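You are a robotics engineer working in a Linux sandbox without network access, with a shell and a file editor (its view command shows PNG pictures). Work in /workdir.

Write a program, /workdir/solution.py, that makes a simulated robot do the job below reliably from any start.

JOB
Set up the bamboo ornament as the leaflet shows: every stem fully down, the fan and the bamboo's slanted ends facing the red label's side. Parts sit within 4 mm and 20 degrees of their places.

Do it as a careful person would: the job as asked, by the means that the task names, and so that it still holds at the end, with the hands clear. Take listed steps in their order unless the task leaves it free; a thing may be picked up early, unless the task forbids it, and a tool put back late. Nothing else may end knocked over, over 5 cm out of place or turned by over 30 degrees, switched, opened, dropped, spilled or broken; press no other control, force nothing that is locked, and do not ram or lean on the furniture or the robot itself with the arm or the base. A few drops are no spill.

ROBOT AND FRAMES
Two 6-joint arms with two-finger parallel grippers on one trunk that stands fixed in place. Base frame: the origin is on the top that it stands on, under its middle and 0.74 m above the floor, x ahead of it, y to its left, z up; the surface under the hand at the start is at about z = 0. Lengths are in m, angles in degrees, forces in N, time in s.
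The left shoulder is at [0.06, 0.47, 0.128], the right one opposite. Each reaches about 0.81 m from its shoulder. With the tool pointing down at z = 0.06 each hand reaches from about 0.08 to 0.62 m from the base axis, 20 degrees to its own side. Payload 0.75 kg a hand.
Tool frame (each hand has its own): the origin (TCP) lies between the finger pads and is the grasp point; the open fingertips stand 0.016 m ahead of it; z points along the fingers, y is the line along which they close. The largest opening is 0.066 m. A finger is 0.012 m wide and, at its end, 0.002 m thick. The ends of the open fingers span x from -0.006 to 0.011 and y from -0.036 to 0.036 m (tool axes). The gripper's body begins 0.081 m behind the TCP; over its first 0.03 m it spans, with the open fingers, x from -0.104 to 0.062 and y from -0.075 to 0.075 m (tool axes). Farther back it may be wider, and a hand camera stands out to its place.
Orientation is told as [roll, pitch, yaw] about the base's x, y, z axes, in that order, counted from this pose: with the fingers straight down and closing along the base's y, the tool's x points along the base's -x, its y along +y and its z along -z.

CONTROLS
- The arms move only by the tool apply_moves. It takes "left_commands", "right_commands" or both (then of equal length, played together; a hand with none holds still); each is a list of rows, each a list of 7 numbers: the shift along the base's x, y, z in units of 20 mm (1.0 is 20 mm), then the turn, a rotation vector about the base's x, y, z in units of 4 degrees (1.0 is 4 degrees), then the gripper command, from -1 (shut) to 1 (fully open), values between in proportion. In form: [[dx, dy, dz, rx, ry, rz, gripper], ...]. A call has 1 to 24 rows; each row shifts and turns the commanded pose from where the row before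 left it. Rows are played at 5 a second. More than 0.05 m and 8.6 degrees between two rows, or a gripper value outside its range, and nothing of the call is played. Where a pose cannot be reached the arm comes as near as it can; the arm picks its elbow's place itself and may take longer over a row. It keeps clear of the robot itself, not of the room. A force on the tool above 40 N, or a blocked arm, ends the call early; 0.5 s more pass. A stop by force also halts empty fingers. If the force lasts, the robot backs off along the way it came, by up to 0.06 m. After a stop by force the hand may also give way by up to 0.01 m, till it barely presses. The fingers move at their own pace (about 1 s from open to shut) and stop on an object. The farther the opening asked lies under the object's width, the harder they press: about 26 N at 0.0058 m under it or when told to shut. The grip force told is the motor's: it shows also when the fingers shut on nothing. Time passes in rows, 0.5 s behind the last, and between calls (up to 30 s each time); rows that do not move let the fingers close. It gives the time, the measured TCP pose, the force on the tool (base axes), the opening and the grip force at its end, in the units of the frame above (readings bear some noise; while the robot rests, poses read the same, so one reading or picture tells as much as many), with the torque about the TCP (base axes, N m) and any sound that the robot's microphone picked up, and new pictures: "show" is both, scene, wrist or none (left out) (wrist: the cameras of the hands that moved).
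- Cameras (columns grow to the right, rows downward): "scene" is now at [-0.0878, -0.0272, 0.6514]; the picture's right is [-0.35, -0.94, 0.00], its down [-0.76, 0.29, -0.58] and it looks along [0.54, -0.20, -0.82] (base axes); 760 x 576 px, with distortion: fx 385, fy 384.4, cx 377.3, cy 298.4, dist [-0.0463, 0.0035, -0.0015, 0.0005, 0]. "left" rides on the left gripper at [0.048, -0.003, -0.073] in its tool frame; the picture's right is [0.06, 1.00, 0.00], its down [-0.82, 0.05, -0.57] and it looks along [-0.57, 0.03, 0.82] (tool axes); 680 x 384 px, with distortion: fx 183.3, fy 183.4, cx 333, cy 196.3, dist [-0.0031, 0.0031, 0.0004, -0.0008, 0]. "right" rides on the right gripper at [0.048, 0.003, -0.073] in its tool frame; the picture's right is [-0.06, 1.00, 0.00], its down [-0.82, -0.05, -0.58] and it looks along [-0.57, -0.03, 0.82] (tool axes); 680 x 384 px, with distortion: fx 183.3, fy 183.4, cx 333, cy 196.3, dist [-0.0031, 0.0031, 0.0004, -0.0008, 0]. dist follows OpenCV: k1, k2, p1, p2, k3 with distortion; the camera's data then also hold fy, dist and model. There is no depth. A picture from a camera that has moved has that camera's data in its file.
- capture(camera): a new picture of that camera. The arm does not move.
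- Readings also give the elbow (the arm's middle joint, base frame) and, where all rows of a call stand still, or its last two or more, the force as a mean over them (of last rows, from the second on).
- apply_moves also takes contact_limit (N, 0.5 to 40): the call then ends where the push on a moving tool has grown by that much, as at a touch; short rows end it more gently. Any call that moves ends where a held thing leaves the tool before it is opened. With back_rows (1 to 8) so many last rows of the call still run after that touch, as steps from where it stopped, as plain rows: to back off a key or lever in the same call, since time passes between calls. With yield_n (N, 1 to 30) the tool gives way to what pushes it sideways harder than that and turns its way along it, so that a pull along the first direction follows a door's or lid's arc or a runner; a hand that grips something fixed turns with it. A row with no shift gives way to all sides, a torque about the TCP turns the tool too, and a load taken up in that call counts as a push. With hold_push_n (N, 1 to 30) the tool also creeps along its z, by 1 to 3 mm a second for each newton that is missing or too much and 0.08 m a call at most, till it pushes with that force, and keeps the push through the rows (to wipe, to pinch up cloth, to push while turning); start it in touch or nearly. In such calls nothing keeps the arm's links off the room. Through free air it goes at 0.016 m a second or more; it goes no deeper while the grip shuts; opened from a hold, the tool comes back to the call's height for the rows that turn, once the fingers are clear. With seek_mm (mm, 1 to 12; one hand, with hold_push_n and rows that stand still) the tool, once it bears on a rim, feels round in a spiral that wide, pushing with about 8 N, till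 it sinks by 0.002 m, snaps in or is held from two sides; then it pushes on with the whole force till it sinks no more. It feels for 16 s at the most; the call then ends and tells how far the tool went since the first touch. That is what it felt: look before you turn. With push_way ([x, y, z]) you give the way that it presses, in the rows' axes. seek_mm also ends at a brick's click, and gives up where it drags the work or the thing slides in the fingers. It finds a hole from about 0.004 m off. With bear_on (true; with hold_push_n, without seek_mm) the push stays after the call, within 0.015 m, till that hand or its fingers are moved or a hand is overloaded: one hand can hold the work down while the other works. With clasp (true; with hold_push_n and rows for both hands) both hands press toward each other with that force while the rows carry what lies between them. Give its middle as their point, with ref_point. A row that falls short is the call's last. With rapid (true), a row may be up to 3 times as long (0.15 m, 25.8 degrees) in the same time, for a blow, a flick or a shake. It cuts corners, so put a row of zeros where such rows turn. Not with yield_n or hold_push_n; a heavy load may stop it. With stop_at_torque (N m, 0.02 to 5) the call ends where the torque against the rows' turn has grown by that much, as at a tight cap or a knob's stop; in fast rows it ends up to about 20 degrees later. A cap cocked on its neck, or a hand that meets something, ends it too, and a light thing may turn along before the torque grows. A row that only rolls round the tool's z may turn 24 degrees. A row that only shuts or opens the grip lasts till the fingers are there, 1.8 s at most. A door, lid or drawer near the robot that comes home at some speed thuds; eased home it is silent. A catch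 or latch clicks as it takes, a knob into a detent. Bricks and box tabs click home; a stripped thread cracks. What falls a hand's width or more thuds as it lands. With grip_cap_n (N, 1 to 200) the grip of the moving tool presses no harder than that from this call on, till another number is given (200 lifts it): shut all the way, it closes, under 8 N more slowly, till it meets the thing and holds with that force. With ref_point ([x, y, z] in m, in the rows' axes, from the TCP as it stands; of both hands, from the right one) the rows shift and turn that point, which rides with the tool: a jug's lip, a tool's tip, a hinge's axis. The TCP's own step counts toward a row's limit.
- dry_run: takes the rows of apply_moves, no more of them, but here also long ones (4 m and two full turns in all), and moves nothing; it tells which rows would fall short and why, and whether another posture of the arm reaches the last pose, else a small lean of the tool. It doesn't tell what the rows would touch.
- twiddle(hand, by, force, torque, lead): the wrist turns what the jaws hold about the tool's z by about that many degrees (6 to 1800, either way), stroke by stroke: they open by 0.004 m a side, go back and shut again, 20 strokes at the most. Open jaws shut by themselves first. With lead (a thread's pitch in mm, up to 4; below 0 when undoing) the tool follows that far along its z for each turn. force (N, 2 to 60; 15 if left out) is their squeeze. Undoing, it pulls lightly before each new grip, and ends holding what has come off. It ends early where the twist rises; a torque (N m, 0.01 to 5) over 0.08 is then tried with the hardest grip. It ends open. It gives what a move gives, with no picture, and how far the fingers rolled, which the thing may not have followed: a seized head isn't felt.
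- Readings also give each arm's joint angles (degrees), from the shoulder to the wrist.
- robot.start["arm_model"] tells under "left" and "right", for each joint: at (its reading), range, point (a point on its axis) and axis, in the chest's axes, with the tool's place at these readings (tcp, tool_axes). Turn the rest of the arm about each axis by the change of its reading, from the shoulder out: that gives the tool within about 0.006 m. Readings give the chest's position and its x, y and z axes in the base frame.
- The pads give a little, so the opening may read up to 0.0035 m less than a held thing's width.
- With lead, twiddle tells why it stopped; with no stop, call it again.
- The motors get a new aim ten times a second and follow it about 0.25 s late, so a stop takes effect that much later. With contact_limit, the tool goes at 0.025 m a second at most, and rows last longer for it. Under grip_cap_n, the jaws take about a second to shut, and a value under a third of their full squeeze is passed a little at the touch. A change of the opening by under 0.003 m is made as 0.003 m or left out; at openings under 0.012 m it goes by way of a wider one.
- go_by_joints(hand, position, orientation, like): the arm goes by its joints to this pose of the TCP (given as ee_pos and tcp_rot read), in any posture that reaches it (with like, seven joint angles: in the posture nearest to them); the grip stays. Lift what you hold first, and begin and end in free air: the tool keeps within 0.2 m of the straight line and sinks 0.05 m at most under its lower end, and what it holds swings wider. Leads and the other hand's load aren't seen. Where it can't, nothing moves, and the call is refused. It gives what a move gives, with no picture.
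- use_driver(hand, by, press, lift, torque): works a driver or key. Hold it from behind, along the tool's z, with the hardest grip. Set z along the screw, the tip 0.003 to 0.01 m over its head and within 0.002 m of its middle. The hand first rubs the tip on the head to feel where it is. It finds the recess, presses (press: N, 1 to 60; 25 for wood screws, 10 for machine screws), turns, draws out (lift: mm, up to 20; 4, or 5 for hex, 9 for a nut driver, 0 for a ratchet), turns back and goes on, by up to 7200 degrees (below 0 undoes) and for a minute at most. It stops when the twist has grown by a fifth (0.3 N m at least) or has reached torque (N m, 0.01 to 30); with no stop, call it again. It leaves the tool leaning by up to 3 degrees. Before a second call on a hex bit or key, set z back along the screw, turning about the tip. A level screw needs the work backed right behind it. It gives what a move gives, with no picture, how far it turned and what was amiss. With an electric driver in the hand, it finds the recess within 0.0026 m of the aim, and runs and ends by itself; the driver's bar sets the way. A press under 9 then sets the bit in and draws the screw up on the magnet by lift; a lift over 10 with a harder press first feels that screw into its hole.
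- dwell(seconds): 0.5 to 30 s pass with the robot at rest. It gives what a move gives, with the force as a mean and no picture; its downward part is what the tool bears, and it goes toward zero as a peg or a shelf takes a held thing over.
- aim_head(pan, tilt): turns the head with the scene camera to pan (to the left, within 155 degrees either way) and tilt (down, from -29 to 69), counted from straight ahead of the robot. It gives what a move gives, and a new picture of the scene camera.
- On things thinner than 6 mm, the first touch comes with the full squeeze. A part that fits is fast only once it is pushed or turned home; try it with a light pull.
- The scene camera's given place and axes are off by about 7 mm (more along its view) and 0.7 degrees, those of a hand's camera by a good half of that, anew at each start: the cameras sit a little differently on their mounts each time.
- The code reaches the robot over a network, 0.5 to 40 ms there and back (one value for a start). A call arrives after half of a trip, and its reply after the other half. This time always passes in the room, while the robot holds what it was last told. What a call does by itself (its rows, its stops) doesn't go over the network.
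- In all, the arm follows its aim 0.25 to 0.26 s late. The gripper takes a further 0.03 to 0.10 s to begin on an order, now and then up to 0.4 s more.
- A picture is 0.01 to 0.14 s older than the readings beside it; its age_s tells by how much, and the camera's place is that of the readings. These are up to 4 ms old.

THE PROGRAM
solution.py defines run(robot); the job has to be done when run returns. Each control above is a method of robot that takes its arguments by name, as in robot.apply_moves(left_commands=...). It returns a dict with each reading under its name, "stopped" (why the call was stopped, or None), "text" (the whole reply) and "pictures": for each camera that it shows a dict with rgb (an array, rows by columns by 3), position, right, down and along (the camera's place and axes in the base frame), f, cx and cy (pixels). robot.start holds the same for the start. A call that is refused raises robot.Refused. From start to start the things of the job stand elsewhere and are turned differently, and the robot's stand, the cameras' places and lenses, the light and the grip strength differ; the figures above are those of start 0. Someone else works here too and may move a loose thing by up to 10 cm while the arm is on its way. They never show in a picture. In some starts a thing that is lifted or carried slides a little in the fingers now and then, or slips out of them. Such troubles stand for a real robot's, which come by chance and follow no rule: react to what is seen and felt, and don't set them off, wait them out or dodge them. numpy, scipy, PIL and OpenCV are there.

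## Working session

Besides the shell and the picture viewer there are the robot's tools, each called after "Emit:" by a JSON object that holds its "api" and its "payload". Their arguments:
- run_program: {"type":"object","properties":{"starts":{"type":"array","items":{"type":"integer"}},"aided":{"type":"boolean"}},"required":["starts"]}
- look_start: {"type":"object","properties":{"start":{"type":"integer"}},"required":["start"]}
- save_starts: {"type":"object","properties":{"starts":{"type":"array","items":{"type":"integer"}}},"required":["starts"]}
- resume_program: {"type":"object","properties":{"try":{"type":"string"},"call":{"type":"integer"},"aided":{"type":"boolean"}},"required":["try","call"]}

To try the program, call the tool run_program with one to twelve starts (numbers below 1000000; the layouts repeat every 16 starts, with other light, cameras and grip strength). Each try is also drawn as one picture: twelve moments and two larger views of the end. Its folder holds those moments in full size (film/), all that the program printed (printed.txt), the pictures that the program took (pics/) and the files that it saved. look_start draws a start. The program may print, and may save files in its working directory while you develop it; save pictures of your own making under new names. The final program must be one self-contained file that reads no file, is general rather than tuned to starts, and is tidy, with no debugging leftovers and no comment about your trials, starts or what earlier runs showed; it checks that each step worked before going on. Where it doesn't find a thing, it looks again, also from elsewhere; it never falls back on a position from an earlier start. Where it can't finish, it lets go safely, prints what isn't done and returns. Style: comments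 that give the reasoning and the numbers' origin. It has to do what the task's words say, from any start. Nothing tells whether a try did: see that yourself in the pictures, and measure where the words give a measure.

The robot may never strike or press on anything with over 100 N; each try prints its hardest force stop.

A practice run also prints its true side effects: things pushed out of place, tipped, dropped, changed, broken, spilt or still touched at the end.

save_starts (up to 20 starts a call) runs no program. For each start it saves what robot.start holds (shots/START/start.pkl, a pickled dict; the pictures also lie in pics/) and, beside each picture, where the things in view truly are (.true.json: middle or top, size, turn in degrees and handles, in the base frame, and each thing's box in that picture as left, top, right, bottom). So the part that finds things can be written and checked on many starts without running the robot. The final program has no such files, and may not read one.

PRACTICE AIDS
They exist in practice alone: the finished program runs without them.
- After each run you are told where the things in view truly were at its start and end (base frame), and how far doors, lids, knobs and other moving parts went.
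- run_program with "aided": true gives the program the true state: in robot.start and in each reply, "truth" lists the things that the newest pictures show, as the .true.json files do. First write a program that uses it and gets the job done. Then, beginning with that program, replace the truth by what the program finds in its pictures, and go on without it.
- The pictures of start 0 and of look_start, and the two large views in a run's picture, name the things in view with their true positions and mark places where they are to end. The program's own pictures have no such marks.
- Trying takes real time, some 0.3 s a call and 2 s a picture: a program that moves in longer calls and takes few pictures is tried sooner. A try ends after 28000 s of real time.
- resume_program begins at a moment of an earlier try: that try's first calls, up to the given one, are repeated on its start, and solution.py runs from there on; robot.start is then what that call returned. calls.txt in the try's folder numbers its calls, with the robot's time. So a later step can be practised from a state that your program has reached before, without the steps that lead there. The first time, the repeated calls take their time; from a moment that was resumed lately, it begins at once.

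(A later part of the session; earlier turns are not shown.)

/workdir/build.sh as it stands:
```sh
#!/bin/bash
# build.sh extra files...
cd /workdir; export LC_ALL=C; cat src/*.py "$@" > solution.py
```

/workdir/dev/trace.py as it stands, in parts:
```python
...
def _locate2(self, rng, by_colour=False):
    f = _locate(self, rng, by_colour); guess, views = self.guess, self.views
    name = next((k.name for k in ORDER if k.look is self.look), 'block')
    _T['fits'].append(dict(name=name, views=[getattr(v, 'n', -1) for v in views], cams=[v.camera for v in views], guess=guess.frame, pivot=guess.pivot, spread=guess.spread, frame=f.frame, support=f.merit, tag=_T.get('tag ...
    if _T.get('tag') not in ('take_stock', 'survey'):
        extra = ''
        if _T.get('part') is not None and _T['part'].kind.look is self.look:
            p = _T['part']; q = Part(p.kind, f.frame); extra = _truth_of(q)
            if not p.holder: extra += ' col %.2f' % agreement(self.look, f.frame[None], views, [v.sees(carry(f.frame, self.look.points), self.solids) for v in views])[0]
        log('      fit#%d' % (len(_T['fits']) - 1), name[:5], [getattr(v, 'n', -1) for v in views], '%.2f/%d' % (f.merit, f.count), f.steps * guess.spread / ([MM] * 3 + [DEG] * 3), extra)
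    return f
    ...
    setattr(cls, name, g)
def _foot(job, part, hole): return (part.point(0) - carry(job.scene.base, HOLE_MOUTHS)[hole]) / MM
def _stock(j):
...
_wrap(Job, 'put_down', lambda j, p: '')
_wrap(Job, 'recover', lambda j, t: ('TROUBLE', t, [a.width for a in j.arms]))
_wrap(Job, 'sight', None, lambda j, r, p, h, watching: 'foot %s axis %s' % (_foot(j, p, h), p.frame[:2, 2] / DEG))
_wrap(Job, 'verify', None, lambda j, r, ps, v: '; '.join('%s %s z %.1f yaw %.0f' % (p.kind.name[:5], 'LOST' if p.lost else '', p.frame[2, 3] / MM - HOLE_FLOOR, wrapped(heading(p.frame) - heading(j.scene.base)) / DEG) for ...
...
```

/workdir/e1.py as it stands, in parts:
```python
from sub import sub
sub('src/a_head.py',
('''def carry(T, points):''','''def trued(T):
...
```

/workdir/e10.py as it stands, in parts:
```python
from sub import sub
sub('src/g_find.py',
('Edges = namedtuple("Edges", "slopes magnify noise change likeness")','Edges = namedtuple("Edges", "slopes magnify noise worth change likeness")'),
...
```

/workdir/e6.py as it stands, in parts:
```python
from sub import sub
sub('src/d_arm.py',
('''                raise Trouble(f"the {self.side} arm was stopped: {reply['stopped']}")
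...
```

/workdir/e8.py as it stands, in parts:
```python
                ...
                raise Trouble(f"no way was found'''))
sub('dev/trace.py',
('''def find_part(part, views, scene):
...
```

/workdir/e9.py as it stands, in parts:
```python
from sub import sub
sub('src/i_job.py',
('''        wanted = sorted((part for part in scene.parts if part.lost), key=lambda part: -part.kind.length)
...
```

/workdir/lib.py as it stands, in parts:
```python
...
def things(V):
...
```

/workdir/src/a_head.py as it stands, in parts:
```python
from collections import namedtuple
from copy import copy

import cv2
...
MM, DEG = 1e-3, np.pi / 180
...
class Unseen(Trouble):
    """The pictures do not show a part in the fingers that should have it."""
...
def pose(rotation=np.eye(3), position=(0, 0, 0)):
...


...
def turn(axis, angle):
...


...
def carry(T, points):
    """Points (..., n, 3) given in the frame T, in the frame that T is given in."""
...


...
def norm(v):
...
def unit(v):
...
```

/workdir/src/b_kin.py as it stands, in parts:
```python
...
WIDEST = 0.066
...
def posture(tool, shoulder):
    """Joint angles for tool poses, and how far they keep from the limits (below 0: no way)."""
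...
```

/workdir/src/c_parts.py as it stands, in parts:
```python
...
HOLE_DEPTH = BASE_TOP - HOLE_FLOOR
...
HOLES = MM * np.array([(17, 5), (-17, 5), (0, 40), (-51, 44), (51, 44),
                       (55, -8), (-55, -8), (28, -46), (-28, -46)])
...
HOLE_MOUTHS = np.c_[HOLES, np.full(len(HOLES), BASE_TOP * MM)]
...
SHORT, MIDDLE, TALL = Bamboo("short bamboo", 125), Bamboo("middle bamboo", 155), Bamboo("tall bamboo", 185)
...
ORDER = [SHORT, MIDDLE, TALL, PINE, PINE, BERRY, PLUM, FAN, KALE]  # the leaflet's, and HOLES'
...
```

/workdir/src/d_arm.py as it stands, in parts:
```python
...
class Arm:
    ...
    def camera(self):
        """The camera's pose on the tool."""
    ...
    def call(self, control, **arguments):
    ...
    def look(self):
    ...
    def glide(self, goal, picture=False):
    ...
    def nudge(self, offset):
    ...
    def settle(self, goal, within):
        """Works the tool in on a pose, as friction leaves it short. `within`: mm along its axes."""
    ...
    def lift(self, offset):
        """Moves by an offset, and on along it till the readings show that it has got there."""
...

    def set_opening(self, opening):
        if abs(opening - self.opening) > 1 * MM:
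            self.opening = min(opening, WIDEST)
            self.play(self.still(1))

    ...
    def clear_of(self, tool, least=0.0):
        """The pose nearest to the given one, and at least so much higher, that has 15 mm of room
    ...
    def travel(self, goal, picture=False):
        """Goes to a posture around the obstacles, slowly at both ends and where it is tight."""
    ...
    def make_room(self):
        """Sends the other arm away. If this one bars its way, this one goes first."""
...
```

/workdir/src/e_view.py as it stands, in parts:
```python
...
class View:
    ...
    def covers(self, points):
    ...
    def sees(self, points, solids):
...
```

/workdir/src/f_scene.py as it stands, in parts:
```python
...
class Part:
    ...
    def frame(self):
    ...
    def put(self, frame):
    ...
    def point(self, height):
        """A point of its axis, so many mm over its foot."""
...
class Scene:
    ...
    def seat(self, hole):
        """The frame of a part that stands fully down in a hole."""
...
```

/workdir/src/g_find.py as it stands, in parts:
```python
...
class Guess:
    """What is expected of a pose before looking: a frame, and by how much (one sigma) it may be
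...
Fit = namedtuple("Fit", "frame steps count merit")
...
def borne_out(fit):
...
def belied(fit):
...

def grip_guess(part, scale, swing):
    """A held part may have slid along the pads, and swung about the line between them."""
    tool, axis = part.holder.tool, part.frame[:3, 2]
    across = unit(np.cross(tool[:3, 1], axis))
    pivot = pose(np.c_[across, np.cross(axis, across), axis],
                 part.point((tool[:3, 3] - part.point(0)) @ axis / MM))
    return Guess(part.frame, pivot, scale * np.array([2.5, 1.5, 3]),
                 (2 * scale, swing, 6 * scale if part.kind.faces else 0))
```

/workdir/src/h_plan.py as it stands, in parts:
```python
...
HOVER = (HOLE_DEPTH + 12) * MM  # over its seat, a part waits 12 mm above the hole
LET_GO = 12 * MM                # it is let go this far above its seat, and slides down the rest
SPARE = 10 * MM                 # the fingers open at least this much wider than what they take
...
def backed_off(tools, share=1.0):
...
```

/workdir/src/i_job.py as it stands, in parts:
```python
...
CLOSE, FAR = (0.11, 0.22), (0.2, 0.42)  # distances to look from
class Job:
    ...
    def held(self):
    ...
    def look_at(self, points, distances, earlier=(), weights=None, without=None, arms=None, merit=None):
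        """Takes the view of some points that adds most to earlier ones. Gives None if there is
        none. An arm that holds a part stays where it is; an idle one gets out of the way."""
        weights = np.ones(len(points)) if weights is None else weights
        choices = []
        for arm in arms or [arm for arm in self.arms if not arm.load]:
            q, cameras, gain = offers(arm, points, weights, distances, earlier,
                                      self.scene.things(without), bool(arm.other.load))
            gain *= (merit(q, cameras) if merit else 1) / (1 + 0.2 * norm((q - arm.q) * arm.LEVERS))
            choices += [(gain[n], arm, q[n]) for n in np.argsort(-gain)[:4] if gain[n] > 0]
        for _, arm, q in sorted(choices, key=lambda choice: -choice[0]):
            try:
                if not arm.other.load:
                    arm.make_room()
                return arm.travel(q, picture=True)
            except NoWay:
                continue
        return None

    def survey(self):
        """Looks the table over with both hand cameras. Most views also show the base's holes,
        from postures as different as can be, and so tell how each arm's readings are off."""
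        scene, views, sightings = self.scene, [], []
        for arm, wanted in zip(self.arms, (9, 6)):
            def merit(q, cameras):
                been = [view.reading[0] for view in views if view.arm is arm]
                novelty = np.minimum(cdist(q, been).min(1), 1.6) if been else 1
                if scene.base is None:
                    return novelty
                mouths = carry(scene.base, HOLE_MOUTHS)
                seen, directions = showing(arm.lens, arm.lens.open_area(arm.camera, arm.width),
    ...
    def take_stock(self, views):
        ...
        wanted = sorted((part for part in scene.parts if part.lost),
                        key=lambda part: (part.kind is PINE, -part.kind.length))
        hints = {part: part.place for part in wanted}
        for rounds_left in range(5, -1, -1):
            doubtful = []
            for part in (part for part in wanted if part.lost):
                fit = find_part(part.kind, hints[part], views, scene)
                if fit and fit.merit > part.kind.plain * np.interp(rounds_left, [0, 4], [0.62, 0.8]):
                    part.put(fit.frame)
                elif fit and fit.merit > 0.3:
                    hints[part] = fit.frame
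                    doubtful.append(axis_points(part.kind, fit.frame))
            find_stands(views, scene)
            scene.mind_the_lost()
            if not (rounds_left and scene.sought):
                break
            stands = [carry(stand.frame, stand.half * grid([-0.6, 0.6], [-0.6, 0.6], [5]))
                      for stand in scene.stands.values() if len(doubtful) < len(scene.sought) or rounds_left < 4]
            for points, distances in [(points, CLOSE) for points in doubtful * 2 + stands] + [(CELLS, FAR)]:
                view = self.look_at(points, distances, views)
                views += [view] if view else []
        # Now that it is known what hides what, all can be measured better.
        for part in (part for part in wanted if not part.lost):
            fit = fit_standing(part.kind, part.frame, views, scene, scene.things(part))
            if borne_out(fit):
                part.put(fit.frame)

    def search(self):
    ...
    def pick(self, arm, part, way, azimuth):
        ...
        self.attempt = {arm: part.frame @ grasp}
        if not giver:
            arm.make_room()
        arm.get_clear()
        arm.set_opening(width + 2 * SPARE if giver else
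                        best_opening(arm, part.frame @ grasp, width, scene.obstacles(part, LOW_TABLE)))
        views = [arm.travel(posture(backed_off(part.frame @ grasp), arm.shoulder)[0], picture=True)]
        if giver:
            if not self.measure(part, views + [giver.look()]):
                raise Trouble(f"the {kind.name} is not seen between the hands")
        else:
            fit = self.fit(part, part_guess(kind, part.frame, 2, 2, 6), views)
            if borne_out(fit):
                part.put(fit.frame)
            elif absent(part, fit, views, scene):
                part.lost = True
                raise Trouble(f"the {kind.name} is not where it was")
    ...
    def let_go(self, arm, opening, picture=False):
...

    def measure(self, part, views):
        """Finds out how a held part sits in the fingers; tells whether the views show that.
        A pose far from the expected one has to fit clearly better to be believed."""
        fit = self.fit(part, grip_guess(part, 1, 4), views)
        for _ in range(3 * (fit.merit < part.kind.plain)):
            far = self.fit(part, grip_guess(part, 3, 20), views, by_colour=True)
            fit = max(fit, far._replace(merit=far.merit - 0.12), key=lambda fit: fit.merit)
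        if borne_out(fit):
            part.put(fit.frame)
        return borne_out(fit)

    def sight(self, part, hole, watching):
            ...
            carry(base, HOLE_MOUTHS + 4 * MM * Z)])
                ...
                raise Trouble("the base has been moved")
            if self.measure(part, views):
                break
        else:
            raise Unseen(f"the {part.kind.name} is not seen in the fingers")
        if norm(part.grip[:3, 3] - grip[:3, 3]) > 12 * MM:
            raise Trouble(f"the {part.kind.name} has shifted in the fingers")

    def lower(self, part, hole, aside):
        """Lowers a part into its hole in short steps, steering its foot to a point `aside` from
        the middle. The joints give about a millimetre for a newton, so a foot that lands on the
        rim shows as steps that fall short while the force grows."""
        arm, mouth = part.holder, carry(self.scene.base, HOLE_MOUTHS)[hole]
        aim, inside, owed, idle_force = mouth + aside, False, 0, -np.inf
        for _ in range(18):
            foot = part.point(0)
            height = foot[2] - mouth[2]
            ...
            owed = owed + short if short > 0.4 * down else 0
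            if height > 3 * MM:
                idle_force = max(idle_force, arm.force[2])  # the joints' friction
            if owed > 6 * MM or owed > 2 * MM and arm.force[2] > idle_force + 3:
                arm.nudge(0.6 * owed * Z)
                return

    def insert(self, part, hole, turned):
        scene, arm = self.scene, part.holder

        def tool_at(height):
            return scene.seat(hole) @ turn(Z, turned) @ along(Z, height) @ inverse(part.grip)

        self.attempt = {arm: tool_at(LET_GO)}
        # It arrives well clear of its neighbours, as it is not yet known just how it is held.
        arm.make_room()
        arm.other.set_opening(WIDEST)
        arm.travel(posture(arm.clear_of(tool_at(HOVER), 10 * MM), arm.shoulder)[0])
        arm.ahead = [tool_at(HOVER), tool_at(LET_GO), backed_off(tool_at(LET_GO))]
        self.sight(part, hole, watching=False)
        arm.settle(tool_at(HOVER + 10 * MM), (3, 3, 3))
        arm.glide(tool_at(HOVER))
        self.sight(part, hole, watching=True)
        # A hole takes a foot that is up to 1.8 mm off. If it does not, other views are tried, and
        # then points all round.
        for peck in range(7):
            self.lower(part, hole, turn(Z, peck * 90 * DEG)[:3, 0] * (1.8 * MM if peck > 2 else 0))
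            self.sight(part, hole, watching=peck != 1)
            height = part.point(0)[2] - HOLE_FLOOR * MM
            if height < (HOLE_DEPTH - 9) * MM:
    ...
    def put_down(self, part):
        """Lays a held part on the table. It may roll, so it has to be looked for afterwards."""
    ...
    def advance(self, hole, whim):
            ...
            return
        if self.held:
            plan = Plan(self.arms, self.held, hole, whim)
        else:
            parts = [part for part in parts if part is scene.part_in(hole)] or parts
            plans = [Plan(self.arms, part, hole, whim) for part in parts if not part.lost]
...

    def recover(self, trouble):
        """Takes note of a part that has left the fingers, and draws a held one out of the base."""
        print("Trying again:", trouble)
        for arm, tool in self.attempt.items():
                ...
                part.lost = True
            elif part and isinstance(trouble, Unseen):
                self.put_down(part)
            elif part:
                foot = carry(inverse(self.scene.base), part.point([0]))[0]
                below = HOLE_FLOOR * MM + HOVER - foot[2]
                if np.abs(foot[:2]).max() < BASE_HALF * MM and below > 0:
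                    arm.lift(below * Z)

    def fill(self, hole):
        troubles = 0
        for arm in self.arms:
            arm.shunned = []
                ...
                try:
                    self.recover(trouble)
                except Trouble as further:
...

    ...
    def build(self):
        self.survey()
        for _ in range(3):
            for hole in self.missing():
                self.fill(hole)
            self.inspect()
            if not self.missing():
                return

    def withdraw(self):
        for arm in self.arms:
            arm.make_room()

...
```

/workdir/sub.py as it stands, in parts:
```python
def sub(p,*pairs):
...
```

```bash
cd /workdir && cat > e11.py <<'E'
from sub import sub
sub('src/g_find.py',
('''def grip_guess(part, scale, swing):
    """A held part may have slid along the pads, and swung about the line between them."""
    tool, axis = part.holder.tool, part.frame[:3, 2]
    across = unit(np.cross(tool[:3, 1], axis))
    pivot = pose(np.c_[across, np.cross(axis, across), axis],
                 part.point((tool[:3, 3] - part.point(0)) @ axis / MM))
    return Guess(part.frame, pivot, scale * np.array([2.5, 1.5, 3]),
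                 (2 * scale, swing, 6 * scale if part.kind.faces else 0))
''','''def swing_way(part):
    """The direction in which a held part's foot moves if it swings about the line between the pads."""
    return unit(np.cross(part.holder.tool[:3, 1], part.frame[:3, 2]))


def swing_shows(part, view, solids):
    """Whether a view has a held part's lower stem in sight, and from across the way it can swing."""
    stem = part.point([4, 17, 30])
    return (view.covers(stem) & view.sees(stem, solids) & (np.abs(unit(stem - view.eye) @ swing_way(part)) < 0.8)).any()


def grip_guess(part, scale, swing):
    """A held part may have slid along the pads, and swung by so many degrees."""
    axis, across = part.frame[:3, 2], swing_way(part)
    pivot = pose(np.c_[across, np.cross(axis, across), axis],
                 part.point((part.holder.tool[:3, 3] - part.point(0)) @ axis / MM))
    return Guess(part.frame, pivot, (min(0.7 * swing, 7.5), 1.4 * scale, 3 * scale),
                 (1.6 * scale, swing, 6 * scale if part.kind.faces else 0))
'''))
sub('src/i_job.py',
('''            if not self.measure(part, views + [giver.look()]):''','''            if not borne_out(self.measure(part, views + [giver.look()])):'''),
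('''    def measure(self, part, views):
        """Finds out how a held part sits in the fingers; tells whether the views show that.
        A pose far from the expected one has to fit clearly better to be believed."""
        fit = self.fit(part, grip_guess(part, 1, 4), views)
''','''    def measure(self, part, views, swing=3):
        """Finds out how a held part sits in the fingers, and gives that Fit. A pose far from the
        expected one has to fit clearly better to be believed."""
        fit = self.fit(part, grip_guess(part, 1, swing), views)
'''),
('''            part.put(fit.frame)
        return borne_out(fit)

    def sight(self, part, hole, watching):
        """Measures a held part against the base, with its own hand's camera and with the other
        one. That looks on from the side; it goes there first unless it is `watching` already."""
        scene, arm, base, grip = self.scene, part.holder, self.scene.base, part.grip
        # It should see the foot now, the stem and the head on their way in, and some of the base.
        points = np.vstack([part.point([3]), carry(scene.seat(hole), np.outer(
            HOLE_DEPTH + np.r_[4, 13, 26, 42, 12 + part.kind.heart], Z * MM)),
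            carry(base, HOLE_MOUTHS + 4 * MM * Z)])
        weights = np.r_[1, 3, 3, 1.5, 1, 1.5, [0.25] * len(HOLES)]
        views = [arm.look(), arm.other.look()] if watching else [arm.look()]
        for stays in (watching, False, False):
            view = None if stays else self.look_at(points, CLOSE, views, weights)
''','''            part.put(fit.frame)
        return fit

    def sight(self, part, spot, watching=False):
        """Measures a held part against the base, with its own hand's camera and with the other
        one. That looks at a spot from the side; it goes there first unless it is `watching` it."""
        scene, arm, base, grip = self.scene, part.holder, self.scene.base, part.grip
        # It should see the foot now, the stem and the head over the spot, and some of the base.
        points = np.vstack([part.point([3]), spot + np.outer([4, 13, 26, 42, 12 + part.kind.heart], Z * MM),
                            carry(base, HOLE_MOUTHS + 4 * MM * Z)])
        weights = np.r_[1, 3, 3, 1.5, 1, 1.5, [0.25] * len(HOLES)]

        def crosswise(_, cameras):
            return 1 - 0.6 * (unit(cameras[:, :3, 3] - spot) @ swing_way(part)) ** 2

        views = [arm.look(), arm.other.look()] if watching else [arm.look()]
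        for stays in (watching, False, False):
            view = None if stays else self.look_at(points, CLOSE, views, weights, merit=crosswise)
'''),
('''            if self.measure(part, views):
                break
        else:
            raise Unseen(f"the {part.kind.name} is not seen in the fingers")
''','''            # Views that do not show the swing would only spoil what is known of it.
            fit = self.measure(part, views, 3 if any(swing_shows(part, view, scene.things()) for view in views) else 0.5)
            if borne_out(fit):
                break
        # Bamboo mirrors the pale base; its faint outline will do if it is just where it should be.
        if belied(fit) or norm(fit.frame[:3, 3] - part.frame[:3, 3]) > 3 * MM:
            raise Unseen(f"the {part.kind.name} is not seen in the fingers")
'''),
('''    def lower(self, part, hole, aside):
        """Lowers a part into its hole in short steps, steering its foot to a point `aside` from
        the middle. The joints give about a millimetre for a newton, so a foot that lands on the
        rim shows as steps that fall short while the force grows."""
        arm, mouth = part.holder, carry(self.scene.base, HOLE_MOUTHS)[hole]
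        aim, inside, owed, idle_force = mouth + aside, False, 0, -np.inf
        for _ in range(18):
''','''    def lower(self, part, mouth, aside):
        """Lowers a part into a hole in short steps, steering its foot to a point `aside` from
        the middle. The joints give about a millimetre for a newton, so a foot that lands on the
        rim shows as steps that fall short while the force grows."""
        arm, aim, inside, owed, idle_force, mark = part.holder, mouth + aside, False, 0, -np.inf, -2.8 * MM
        for _ in range(24):
'''),
('''            if height > 3 * MM:
                idle_force = max(idle_force, arm.force[2])  # the joints' friction
            if owed > 6 * MM or owed > 2 * MM and arm.force[2] > idle_force + 3:
                arm.nudge(0.6 * owed * Z)
                return

    def insert(self, part, hole, turned):
        scene, arm = self.scene, part.holder

''','''            if height > 3 * MM:
                idle_force = max(idle_force, arm.force[2])  # the joints' friction
            if owed > (10 if height > 8 * MM else 6) * MM or owed > 2 * MM and arm.force[2] > idle_force + 3:
                # Eased, a foot that has only caught on its chamfer slips in; then it is worth going on.
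                arm.nudge(0.6 * owed * Z)
                if part.point(0)[2] - mouth[2] > mark:
                    return
                mark, owed = part.point(0)[2] - mouth[2] - 1 * MM, 0

    def insert(self, part, hole, turned):
        scene, arm = self.scene, part.holder

        def mouth():
            return carry(scene.base, HOLE_MOUTHS)[hole]

'''),
('''        # It arrives well clear of its neighbours, as it is not yet known just how it is held.
        arm.make_room()
        arm.other.set_opening(WIDEST)
        arm.travel(posture(arm.clear_of(tool_at(HOVER), 10 * MM), arm.shoulder)[0])
        arm.ahead = [tool_at(HOVER), tool_at(LET_GO), backed_off(tool_at(LET_GO))]
        self.sight(part, hole, watching=False)
        arm.settle(tool_at(HOVER + 10 * MM), (3, 3, 3))
        arm.glide(tool_at(HOVER))
        self.sight(part, hole, watching=True)
''','''        arm.make_room()
        arm.other.set_opening(WIDEST)
        # Held from the side, it swings along its own camera's line of sight, and the bamboos may
        # hide its hole from the other camera. So that one first gets to see it high above them.
        if tool_at(0)[2, 2] > -0.8 and hole > ORDER.index(MIDDLE):
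            with suppress(NoWay):
                arm.travel(posture(arm.clear_of(tool_at(HOVER), 0.12), arm.shoulder)[0])
                self.sight(part, part.point(0))
            arm.make_room()
        # It arrives well clear of its neighbours, as it is not yet known just how it is held.
        arm.travel(posture(arm.clear_of(tool_at(HOVER), 10 * MM), arm.shoulder)[0])
        arm.ahead = [tool_at(HOVER), tool_at(LET_GO), backed_off(tool_at(LET_GO))]
        self.sight(part, mouth())
        arm.settle(tool_at(HOVER + 10 * MM), (3, 3, 3))
        arm.glide(tool_at(HOVER))
        self.sight(part, mouth(), watching=True)
'''),
('''            self.lower(part, hole, turn(Z, peck * 90 * DEG)[:3, 0] * (1.8 * MM if peck > 2 else 0))
            self.sight(part, hole, watching=peck != 1)
''','''            self.lower(part, mouth(), turn(Z, peck * 90 * DEG)[:3, 0] * (1.8 * MM if peck > 2 else 0))
            self.sight(part, mouth(), watching=peck != 1)
'''),
('''    def recover(self, trouble):
        """Takes note of a part that has left the fingers, and draws a held one out of the base."""
''','''    def recover(self, trouble, regrasp):
        """Takes note of a part that has left the fingers, and draws a held one out of the base.
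        It is laid down if it is to be grasped anew, or if it is not known how it is held."""
'''),
('''            elif part and isinstance(trouble, Unseen):
                self.put_down(part)
            elif part:
''','''            elif part:
'''),
('''                    arm.lift(below * Z)

''','''                    arm.lift(below * Z)
                if regrasp or isinstance(trouble, Unseen):
                    self.put_down(part)

'''),
('self.recover(trouble)','self.recover(trouble, regrasp=troubles % 3 == 0)'),
('''        if self.held:
            self.put_down(self.held)
        self.withdraw()
''','''        for _ in range(3):
            with suppress(Trouble):
                if self.held:
                    self.put_down(self.held)
        for arm in self.arms:
            if arm.load:
                arm.touch_down()
                self.let_go(arm, min(arm.width + 2 * SPARE, WIDEST))
        self.withdraw()
'''))
sub('src/a_head.py',('from copy import copy\n','from contextlib import suppress\nfrom copy import copy\n'))
sub('src/d_arm.py',
('''    def set_opening(self, opening):''','''    def touch_down(self):
        """Goes straight down till it meets something, by 0.36 m at the most."""
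        rows = [[0, 0, -0.75, 0, 0, 0, self.grip_command]] * 24
        self.call("apply_moves", show="none", contact_limit=6, **{self.side + "_commands": rows})

    def set_opening(self, opening):'''))
sub('dev/trace.py',
("def _foot(job, part, hole): return (part.point(0) - carry(job.scene.base, HOLE_MOUTHS)[hole]) / MM","def _foot(job, part, mouth): return (part.point(0) - mouth) / MM"),
("lambda j, r, p, h, watching:","lambda j, r, p, h, watching=False:"),
("lambda j, t: ('TROUBLE', t,","lambda j, t, regrasp: ('TROUBLE', t,"),
("'%.2f/%d' % (f.merit, f.count), f.steps","'%.2f/%d' % (f.merit, f.count), 'BLIND' * bool(0.4 * DEG < guess.spread[4] < 0.6 * DEG), f.steps"))
E
python e11.py && ./build.sh dev/trace.py && python undefined.py; cat summ.py
```

```text
unused local ticks travel
unused local points balance
unused local solids absent
unused local costs __init__
unused local lever first_grasp
unused local limit survey
unused {'stand_look', 'Grasps', 'os'}
unused methods []
import sys,re,glob,numpy as np
for d in sorted(glob.glob(f'/workdir/runs/{sys.argv[1]}*')):
    try: L=open(d+'/log.txt').read().split('\n')
    except: continue
    print('##',d.split('/')[-1],[l for l in L if l.startswith('END')][:1]); cur='';pecks=0
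    for n,l in enumerate(L,1):
        o=None
        if ' fill =' in l: cur=l.split('= ')[-1][:7]; pecks=0
        if re.search(r'recover|HEARD|STOPPED|hand_over|put_down|\] search|base False|base True|LOST|Traceback|Error',l): o=l
        m=re.search(r'fit#\d+ (\w+).*? ([\d.]+)/(\d+) \[.*?\]( TRUE \[(.*?)\] tilt (\S+)/(\S+))?',l)
        if m and m[1]!='block':
            e=np.array(m[5].split(),float) if m[5] else np.zeros(3)
            if float(m[2])<.6 or np.hypot(*e[:2])>2.6 or abs(e[2])>3.2 or int(m[3])<40: o=l
        if l.strip().startswith('lower'):
            pecks+=1
            z=re.findall(r'(\S+)\|',l)
            if not z or float(z[-1])>-14: o=l
        if 'turned' in l and 'insert' in l and re.match(r'[012]',cur) and 'turned 0' not in l: o=l
        if 'take_stock' in l and '->' not in l and cur: o=l
        if 'inspect ->' in l and '[]' not in l: o=l
        if o: print(' ',n,cur,re.sub(r' +',' ',o.strip())[:190])
```

```bash
cd /workdir && ./build.sh dev/trace.py && python undefined.py | head -20 && wc -l solution.py src/*.py
```

```text
unused local ticks travel
unused local points balance
unused local solids absent
unused local costs __init__
unused local lever first_grasp
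unused local limit survey
unused {'Grasps', 'os', 'stand_look'}
unused methods []
  2530 solution.py
   102 src/a_head.py
   137 src/b_kin.py
    91 src/bb_looks.py
   204 src/c_parts.py
   311 src/d_arm.py
   238 src/e_view.py
   142 src/f_scene.py
   461 src/g_find.py
   262 src/h_plan.py
   457 src/i_job.py
  4935 total
```

Emit:
{"api": "run_program", "payload": {"starts": [57,61,62,52,50,58,67,71], "aided": true}}

```text
start 57: the program ran to its end; ended at 2627 s after 762 calls; force stops 0; side effects: none; picture: runs/017_start57/film.png
truly, at the start (base frame, m): ornament base middle [0.301, -0.18, 0.034], turned -161.0 degrees; short bamboo middle [0.395, 0.035, 0.069], turned -152.0 degrees; middle bamboo middle [0.384, -0.019, 0.084], turned -32.0 degrees; tall bamboo middle [0.407, 0.088, 0.099], turned -67.0 degrees; pine sprig middle [0.203, -0.36, 0.015], turned -12.0 degrees; pine sprig middle [0.344, -0.531, 0.015], turned -58.0 degrees; plum blossom sprig middle [0.298, -0.399, 0.069], turned -88.0 degrees; berry sprig middle [0.296, -0.327, 0.065], turned -88.0 degrees; purple kale rosette middle [0.12, -0.104, 0.038], turned -65.0 degrees; gold fan middle [0.314, 0.011, 0.051], turned -62.0 degrees; sprig stand middle [0.335, -0.362, 0.014], turned -88.0 degrees; blue plug middle [0.378, 0.342, 0.007], turned -90.0 degrees; yellow plug middle [0.38, 0.286, 0.007], turned -90.0 degrees; ornament leaflet middle [0.585, -0.257, 0.133], turned -99.0 degrees; wiring chart middle [0.651, 0.49, 0.163], turned -90.0 degrees; yellow lead middle [0.269, 0.226, 0.003]
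truly, at the end (base frame, m): ornament base middle [0.301, -0.18, 0.034], turned -161.0 degrees; short bamboo middle [0.286, -0.19, 0.098], turned -164.0 degrees; middle bamboo middle [0.319, -0.179, 0.113], turned -161.0 degrees; tall bamboo middle [0.314, -0.218, 0.128], turned -159.0 degrees; pine sprig middle [0.267, -0.238, 0.099], turned 53.0 degrees; pine sprig middle [0.364, -0.205, 0.099], turned -141.0 degrees; plum blossom sprig middle [0.35, -0.154, 0.098], turned -86.0 degrees; berry sprig middle [0.246, -0.191, 0.094], turned 106.0 degrees; purple kale rosette middle [0.313, -0.128, 0.073], turned -54.0 degrees; gold fan middle [0.26, -0.146, 0.08], turned 18.0 degrees; sprig stand middle [0.333, -0.362, 0.014], turned -88.0 degrees; blue plug middle [0.378, 0.342, 0.007], turned -90.0 degrees; yellow plug middle [0.38, 0.286, 0.007], turned -90.0 degrees; yellow lead middle [0.269, 0.226, 0.003]; wiring chart middle [0.651, 0.49, 0.163], turned -90.0 degrees
Trying again: something holds the left hand up
Trying again: the left arm was stopped: stopped in row 2 (left hand): the held thing left the tool; the commanded pose is now the measured one
Trying again: the tall bamboo is not seen in the fingers
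The ornament is set up.

start 61: the program ran to its end; ended at 742 s after 335 calls; force stops 0; side effects: none; picture: runs/017_start61/film.png
truly, at the start (base frame, m): ornament base middle [0.36, -0.127, 0.034], turned -92.0 degrees; short bamboo middle [0.368, 0.064, 0.069], turned -137.0 degrees; middle bamboo middle [0.372, 0.009, 0.084], turned -17.0 degrees; tall bamboo middle [0.365, 0.119, 0.099], turned -52.0 degrees; pine sprig middle [0.363, -0.501, 0.015], turned -82.0 degrees; pine sprig middle [0.215, -0.129, 0.015], turned 19.0 degrees; plum blossom sprig middle [0.27, -0.418, 0.069], turned -87.0 degrees; berry sprig middle [0.266, -0.346, 0.065], turned -87.0 degrees; purple kale rosette middle [0.117, 0.111, 0.038], turned -120.0 degrees; gold fan middle [0.296, 0.02, 0.051], turned -47.0 degrees; sprig stand middle [0.306, -0.38, 0.014], turned -87.0 degrees; blue plug middle [0.378, 0.392, 0.007], turned -90.0 degrees; yellow plug middle [0.38, 0.336, 0.007], turned -90.0 degrees; wiring chart middle [0.651, 0.54, 0.163], turned -90.0 degrees; yellow lead middle [0.27, 0.276, 0.003]; yellow plug middle [0.38, 0.216, 0.007], turned -90.0 degrees
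truly, at the end (base frame, m): ornament base middle [0.36, -0.127, 0.034], turned -92.0 degrees; short bamboo middle [0.364, -0.144, 0.098], turned -88.0 degrees; middle bamboo middle [0.365, -0.111, 0.113], turned -96.0 degrees; tall bamboo middle [0.399, -0.129, 0.128], turned -94.0 degrees; pine sprig middle [0.401, -0.18, 0.099], turned -148.0 degrees; pine sprig middle [0.406, -0.078, 0.099], turned 39.0 degrees; plum blossom sprig middle [0.354, -0.072, 0.098], turned 73.0 degrees; berry sprig middle [0.35, -0.182, 0.094], turned 20.0 degrees; purple kale rosette middle [0.315, -0.097, 0.073], turned 82.0 degrees; gold fan middle [0.312, -0.153, 0.08], turned 89.0 degrees; sprig stand middle [0.306, -0.38, 0.014], turned -87.0 degrees; blue plug middle [0.378, 0.392, 0.007], turned -90.0 degrees; yellow plug middle [0.38, 0.336, 0.007], turned -90.0 degrees; yellow lead middle [0.27, 0.276, 0.003]; yellow plug middle [0.38, 0.216, 0.007], turned -90.0 degrees
The ornament is set up.

start 62: the program ran to its end; ended at 685 s after 312 calls; force stops 0; side effects: none; picture: runs/017_start62/film.png
truly, at the start (base frame, m): ornament base middle [0.232, -0.158, 0.034], turned 14.0 degrees; short bamboo middle [0.336, 0.067, 0.069], turned -152.0 degrees; middle bamboo middle [0.325, 0.014, 0.084], turned -32.0 degrees; tall bamboo middle [0.347, 0.121, 0.099], turned -67.0 degrees; pine sprig middle [0.393, -0.463, 0.015], turned -52.0 degrees; pine sprig middle [0.444, -0.407, 0.015], turned -143.0 degrees; plum blossom sprig middle [0.237, -0.379, 0.069], turned -90.0 degrees; berry sprig middle [0.236, -0.307, 0.065], turned -90.0 degrees; purple kale rosette middle [0.155, 0.051, 0.038], turned 52.0 degrees; gold fan middle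 [0.255, 0.043, 0.051], turned -62.0 degrees; wiring chart middle [0.601, 0.54, 0.163], turned -90.0 degrees; sprig stand middle [0.275, -0.343, 0.014], turned -90.0 degrees; blue plug middle [0.328, 0.392, 0.007], turned -90.0 degrees; yellow plug middle [0.33, 0.336, 0.007], turned -90.0 degrees; yellow plug middle [0.33, 0.216, 0.007], turned -90.0 degrees; yellow lead middle [0.22, 0.276, 0.003]
truly, at the end (base frame, m): ornament base middle [0.232, -0.158, 0.034], turned 14.0 degrees; short bamboo middle [0.247, -0.149, 0.098], turned 19.0 degrees; middle bamboo middle [0.214, -0.158, 0.113], turned 18.0 degrees; tall bamboo middle [0.222, -0.119, 0.128], turned 11.0 degrees; pine sprig middle [0.172, -0.128, 0.099], turned 154.0 degrees; pine sprig middle [0.27, -0.103, 0.099], turned -99.0 degrees; plum blossom sprig middle [0.18, -0.18, 0.098], turned 40.0 degrees; berry sprig middle [0.287, -0.152, 0.094], turned 119.0 degrees; purple kale rosette middle [0.216, -0.21, 0.073], turned 120.0 degrees; gold fan middle [0.27, -0.196, 0.08], turned 15.0 degrees; blue plug middle [0.328, 0.392, 0.007], turned -90.0 degrees; sprig stand middle [0.274, -0.344, 0.014], turned -89.0 degrees; yellow plug middle [0.33, 0.336, 0.007], turned -90.0 degrees; yellow lead middle [0.22, 0.276, 0.003]; wiring chart middle [0.601, 0.54, 0.163], turned -90.0 degrees; yellow plug middle [0.33, 0.216, 0.007], turned -90.0 degrees
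The ornament is set up.

start 52: the program ran to its end; ended at 770 s after 348 calls; force stops 0; side effects: none; picture: runs/017_start52/film.png
truly, at the start (base frame, m): ornament base middle [0.241, -0.148, 0.034], turned 117.0 degrees; short bamboo middle [0.319, 0.073, 0.069], turned -140.0 degrees; middle bamboo middle [0.319, 0.018, 0.084], turned -20.0 degrees; tall bamboo middle [0.319, 0.128, 0.099], turned -55.0 degrees; pine sprig middle [0.302, -0.375, 0.07], turned 18.0 degrees; pine sprig middle [0.269, -0.461, 0.015], turned 58.0 degrees; plum blossom sprig middle [0.229, -0.375, 0.069], turned -88.0 degrees; berry sprig middle [0.226, -0.303, 0.065], turned -88.0 degrees; purple kale rosette middle [0.147, 0.027, 0.038], turned -96.0 degrees; gold fan middle [0.244, 0.033, 0.051], turned -50.0 degrees; blue plug middle [0.328, 0.392, 0.007], turned -90.0 degrees; wiring chart middle [0.601, 0.54, 0.163], turned -90.0 degrees; yellow plug middle [0.33, 0.336, 0.007], turned -90.0 degrees; yellow plug middle [0.33, 0.216, 0.007], turned -90.0 degrees; yellow lead middle [0.22, 0.276, 0.003]; sprig stand middle [0.265, -0.337, 0.014], turned -88.0 degrees
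truly, at the end (base frame, m): ornament base middle [0.241, -0.148, 0.034], turned 117.0 degrees; short bamboo middle [0.229, -0.136, 0.098], turned 122.0 degrees; middle bamboo middle [0.244, -0.166, 0.113], turned 112.0 degrees; tall bamboo middle [0.205, -0.166, 0.128], turned 114.0 degrees; pine sprig middle [0.224, -0.213, 0.099], turned -8.0 degrees; pine sprig middle [0.178, -0.122, 0.099], turned 93.0 degrees; plum blossom sprig middle [0.273, -0.194, 0.098], turned 144.0 degrees; berry sprig middle [0.223, -0.095, 0.094], turned -103.0 degrees; purple kale rosette middle [0.294, -0.153, 0.073], turned -70.0 degrees; gold fan middle [0.27, -0.102, 0.08], turned -63.0 degrees; blue plug middle [0.328, 0.392, 0.007], turned -90.0 degrees; sprig stand middle [0.264, -0.338, 0.014], turned -88.0 degrees; yellow plug middle [0.33, 0.336, 0.007], turned -90.0 degrees; yellow lead middle [0.22, 0.276, 0.003]; wiring chart middle [0.601, 0.54, 0.163], turned -90.0 degrees; yellow plug middle [0.33, 0.216, 0.007], turned -90.0 degrees
The ornament is set up.

start 50: the program ran to its end; ended at 795 s after 338 calls; force stops 0; side effects: none; picture: runs/017_start50/film.png
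truly, at the start (base frame, m): ornament base middle [0.301, -0.203, 0.034], turned -92.0 degrees; short bamboo middle [0.259, 0.022, 0.069], turned -135.0 degrees; middle bamboo middle [0.263, -0.033, 0.084], turned -15.0 degrees; tall bamboo middle [0.254, 0.077, 0.099], turned -50.0 degrees; pine sprig middle [0.143, -0.23, 0.015], turned 129.0 degrees; pine sprig middle [0.413, -0.413, 0.015], turned -57.0 degrees; plum blossom sprig middle [0.219, -0.425, 0.069], turned -78.0 degrees; berry sprig middle [0.204, -0.354, 0.065], turned -78.0 degrees; purple kale rosette middle [0.361, -0.02, 0.038], turned 54.0 degrees; gold fan middle [0.187, -0.024, 0.051], turned -45.0 degrees; wiring chart middle [0.601, 0.49, 0.163], turned -90.0 degrees; blue plug middle [0.328, 0.342, 0.007], turned -90.0 degrees; yellow plug middle [0.33, 0.286, 0.007], turned -90.0 degrees; sprig stand middle [0.249, -0.382, 0.014], turned -78.0 degrees; yellow lead middle [0.22, 0.226, 0.003]; yellow plug middle [0.33, 0.166, 0.007], turned -90.0 degrees
truly, at the end (base frame, m): ornament base middle [0.301, -0.203, 0.034], turned -92.0 degrees; short bamboo middle [0.305, -0.22, 0.098], turned -89.0 degrees; middle bamboo middle [0.307, -0.186, 0.113], turned -95.0 degrees; tall bamboo middle [0.341, -0.205, 0.128], turned -99.0 degrees; pine sprig middle [0.343, -0.256, 0.099], turned -164.0 degrees; pine sprig middle [0.347, -0.153, 0.099], turned 33.0 degrees; plum blossom sprig middle [0.295, -0.147, 0.098], turned -145.0 degrees; berry sprig middle [0.291, -0.258, 0.094], turned 51.0 degrees; purple kale rosette middle [0.256, -0.173, 0.073], turned 14.0 degrees; gold fan middle [0.254, -0.229, 0.08], turned -94.0 degrees; sprig stand middle [0.248, -0.382, 0.014], turned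 -78.0 degrees; blue plug middle [0.328, 0.342, 0.007], turned -90.0 degrees; yellow plug middle [0.33, 0.286, 0.007], turned -90.0 degrees; wiring chart middle [0.601, 0.49, 0.163], turned -90.0 degrees; yellow lead middle [0.22, 0.226, 0.003]
The ornament is set up.

start 58: the program ran to its end; ended at 695 s after 320 calls; force stops 0; side effects: none; picture: runs/017_start58/film.png
truly, at the start (base frame, m): ornament base middle [0.222, -0.18, 0.034], turned -87.0 degrees; short bamboo middle [0.407, 0.003, 0.069], turned -145.0 degrees; middle bamboo middle [0.402, -0.052, 0.084], turned -25.0 degrees; tall bamboo middle [0.412, 0.058, 0.099], turned -60.0 degrees; pine sprig middle [0.195, -0.32, 0.015], turned -80.0 degrees; pine sprig middle [0.382, -0.221, 0.015], turned 64.0 degrees; plum blossom sprig middle [0.304, -0.439, 0.069], turned -95.0 degrees; berry sprig middle [0.31, -0.367, 0.065], turned -95.0 degrees; purple kale rosette middle [0.085, -0.025, 0.038], turned -76.0 degrees; gold fan middle [0.329, -0.03, 0.051], turned -55.0 degrees; sprig stand middle [0.344, -0.406, 0.014], turned -95.0 degrees; blue plug middle [0.378, 0.342, 0.007], turned -90.0 degrees; wiring chart middle [0.651, 0.49, 0.163], turned -90.0 degrees; yellow plug middle [0.38, 0.286, 0.007], turned -90.0 degrees; ornament leaflet middle [0.583, -0.244, 0.133], turned -89.0 degrees; yellow lead middle [0.27, 0.226, 0.003]
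truly, at the end (base frame, m): ornament base middle [0.222, -0.18, 0.034], turned -87.0 degrees; short bamboo middle [0.229, -0.197, 0.098], turned -95.0 degrees; middle bamboo middle [0.226, -0.163, 0.113], turned -82.0 degrees; tall bamboo middle [0.262, -0.178, 0.128], turned -92.0 degrees; pine sprig middle [0.269, -0.229, 0.099], turned -132.0 degrees; pine sprig middle [0.263, -0.126, 0.099], turned -102.0 degrees; plum blossom sprig middle [0.211, -0.126, 0.098], turned 108.0 degrees; berry sprig middle [0.217, -0.236, 0.094], turned 40.0 degrees; purple kale rosette middle [0.174, -0.155, 0.073], turned -168.0 degrees; gold fan middle [0.178, -0.211, 0.08], turned 93.0 degrees; sprig stand middle [0.344, -0.407, 0.014], turned -94.0 degrees; blue plug middle [0.378, 0.342, 0.007], turned -90.0 degrees; yellow plug middle [0.38, 0.286, 0.007], turned -90.0 degrees; yellow lead middle [0.27, 0.226, 0.003]
The ornament is set up.

start 67: the program ran to its end; ended at 704 s after 320 calls; force stops 0; side effects: none; picture: runs/017_start67/film.png
truly, at the start (base frame, m): ornament base middle [0.212, -0.186, 0.034], turned -24.0 degrees; short bamboo middle [0.367, 0.023, 0.069], turned -134.0 degrees; middle bamboo middle [0.372, -0.032, 0.084], turned -14.0 degrees; tall bamboo middle [0.361, 0.077, 0.099], turned -49.0 degrees; pine sprig middle [0.389, -0.221, 0.015], turned -151.0 degrees; pine sprig middle [0.231, -0.524, 0.015], turned 70.0 degrees; plum blossom sprig middle [0.344, -0.422, 0.069], turned -91.0 degrees; berry sprig middle [0.346, -0.35, 0.065], turned -91.0 degrees; purple kale rosette middle [0.201, -0.037, 0.038], turned 66.0 degrees; gold fan middle [0.296, -0.024, 0.051], turned -44.0 degrees; sprig stand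 middle [0.383, -0.387, 0.014], turned -91.0 degrees; wiring chart middle [0.651, 0.49, 0.163], turned -90.0 degrees; blue plug middle [0.378, 0.342, 0.007], turned -90.0 degrees; yellow plug middle [0.38, 0.286, 0.007], turned -90.0 degrees; yellow lead middle [0.269, 0.226, 0.003]; yellow plug middle [0.38, 0.166, 0.007], turned -90.0 degrees
truly, at the end (base frame, m): ornament base middle [0.212, -0.186, 0.034], turned -24.0 degrees; short bamboo middle [0.23, -0.188, 0.098], turned -27.0 degrees; middle bamboo middle [0.199, -0.175, 0.113], turned -16.0 degrees; tall bamboo middle [0.228, -0.149, 0.128], turned -23.0 degrees; pine sprig middle [0.276, -0.167, 0.099], turned -134.0 degrees; pine sprig middle [0.183, -0.126, 0.099], turned 81.0 degrees; plum blossom sprig middle [0.159, -0.172, 0.098], turned -6.0 degrees; berry sprig middle [0.259, -0.216, 0.094], turned 103.0 degrees; purple kale rosette middle [0.168, -0.217, 0.073], turned 143.0 degrees; gold fan middle [0.219, -0.239, 0.08], turned 155.0 degrees; sprig stand middle [0.381, -0.388, 0.014], turned -91.0 degrees; blue plug middle [0.378, 0.342, 0.007], turned -90.0 degrees; yellow plug middle [0.38, 0.286, 0.007], turned -90.0 degrees; yellow lead middle [0.269, 0.226, 0.003]
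The ornament is set up.

start 71: the program ran to its end; ended at 682 s after 318 calls; force stops 0; side effects: none; picture: runs/017_start71/film.png
truly, at the start (base frame, m): ornament base middle [0.268, -0.173, 0.034], turned 96.0 degrees; short bamboo middle [0.256, 0.052, 0.069], turned -116.0 degrees; middle bamboo middle [0.278, 0.001, 0.084], turned 4.0 degrees; tall bamboo middle [0.233, 0.102, 0.099], turned -31.0 degrees; pine sprig middle [0.396, -0.264, 0.015], turned 78.0 degrees; pine sprig middle [0.106, -0.243, 0.015], turned -133.0 degrees; plum blossom sprig middle [0.292, -0.386, 0.069], turned -90.0 degrees; berry sprig middle [0.292, -0.314, 0.065], turned -90.0 degrees; purple kale rosette middle [0.169, 0.113, 0.03], turned 88.0 degrees; gold fan middle [0.203, -0.015, 0.051], turned -26.0 degrees; sprig stand middle [0.33, -0.35, 0.014], turned -90.0 degrees; blue plug middle [0.378, 0.392, 0.007], turned -90.0 degrees; wiring chart middle [0.651, 0.54, 0.163], turned -90.0 degrees; yellow plug middle [0.38, 0.336, 0.007], turned -90.0 degrees; yellow lead middle [0.27, 0.276, 0.003]; yellow plug middle [0.38, 0.216, 0.007], turned -90.0 degrees
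truly, at the end (base frame, m): ornament base middle [0.268, -0.173, 0.034], turned 96.0 degrees; short bamboo middle [0.261, -0.156, 0.098], turned 101.0 degrees; middle bamboo middle [0.265, -0.19, 0.113], turned 97.0 degrees; tall bamboo middle [0.228, -0.178, 0.128], turned 97.0 degrees; pine sprig middle [0.219, -0.127, 0.099], turned 31.0 degrees; pine sprig middle [0.23, -0.229, 0.099], turned 151.0 degrees; plum blossom sprig middle [0.282, -0.226, 0.098], turned -102.0 degrees; berry sprig middle [0.27, -0.117, 0.094], turned 47.0 degrees; purple kale rosette middle [0.317, -0.196, 0.073], turned -48.0 degrees; gold fan middle [0.311, -0.14, 0.08], turned 97.0 degrees; sprig stand middle [0.329, -0.35, 0.014], turned -90.0 degrees; blue plug middle [0.378, 0.392, 0.007], turned -90.0 degrees; yellow plug middle [0.38, 0.336, 0.007], turned -90.0 degrees; yellow lead middle [0.27, 0.276, 0.003]
The ornament is set up.
```

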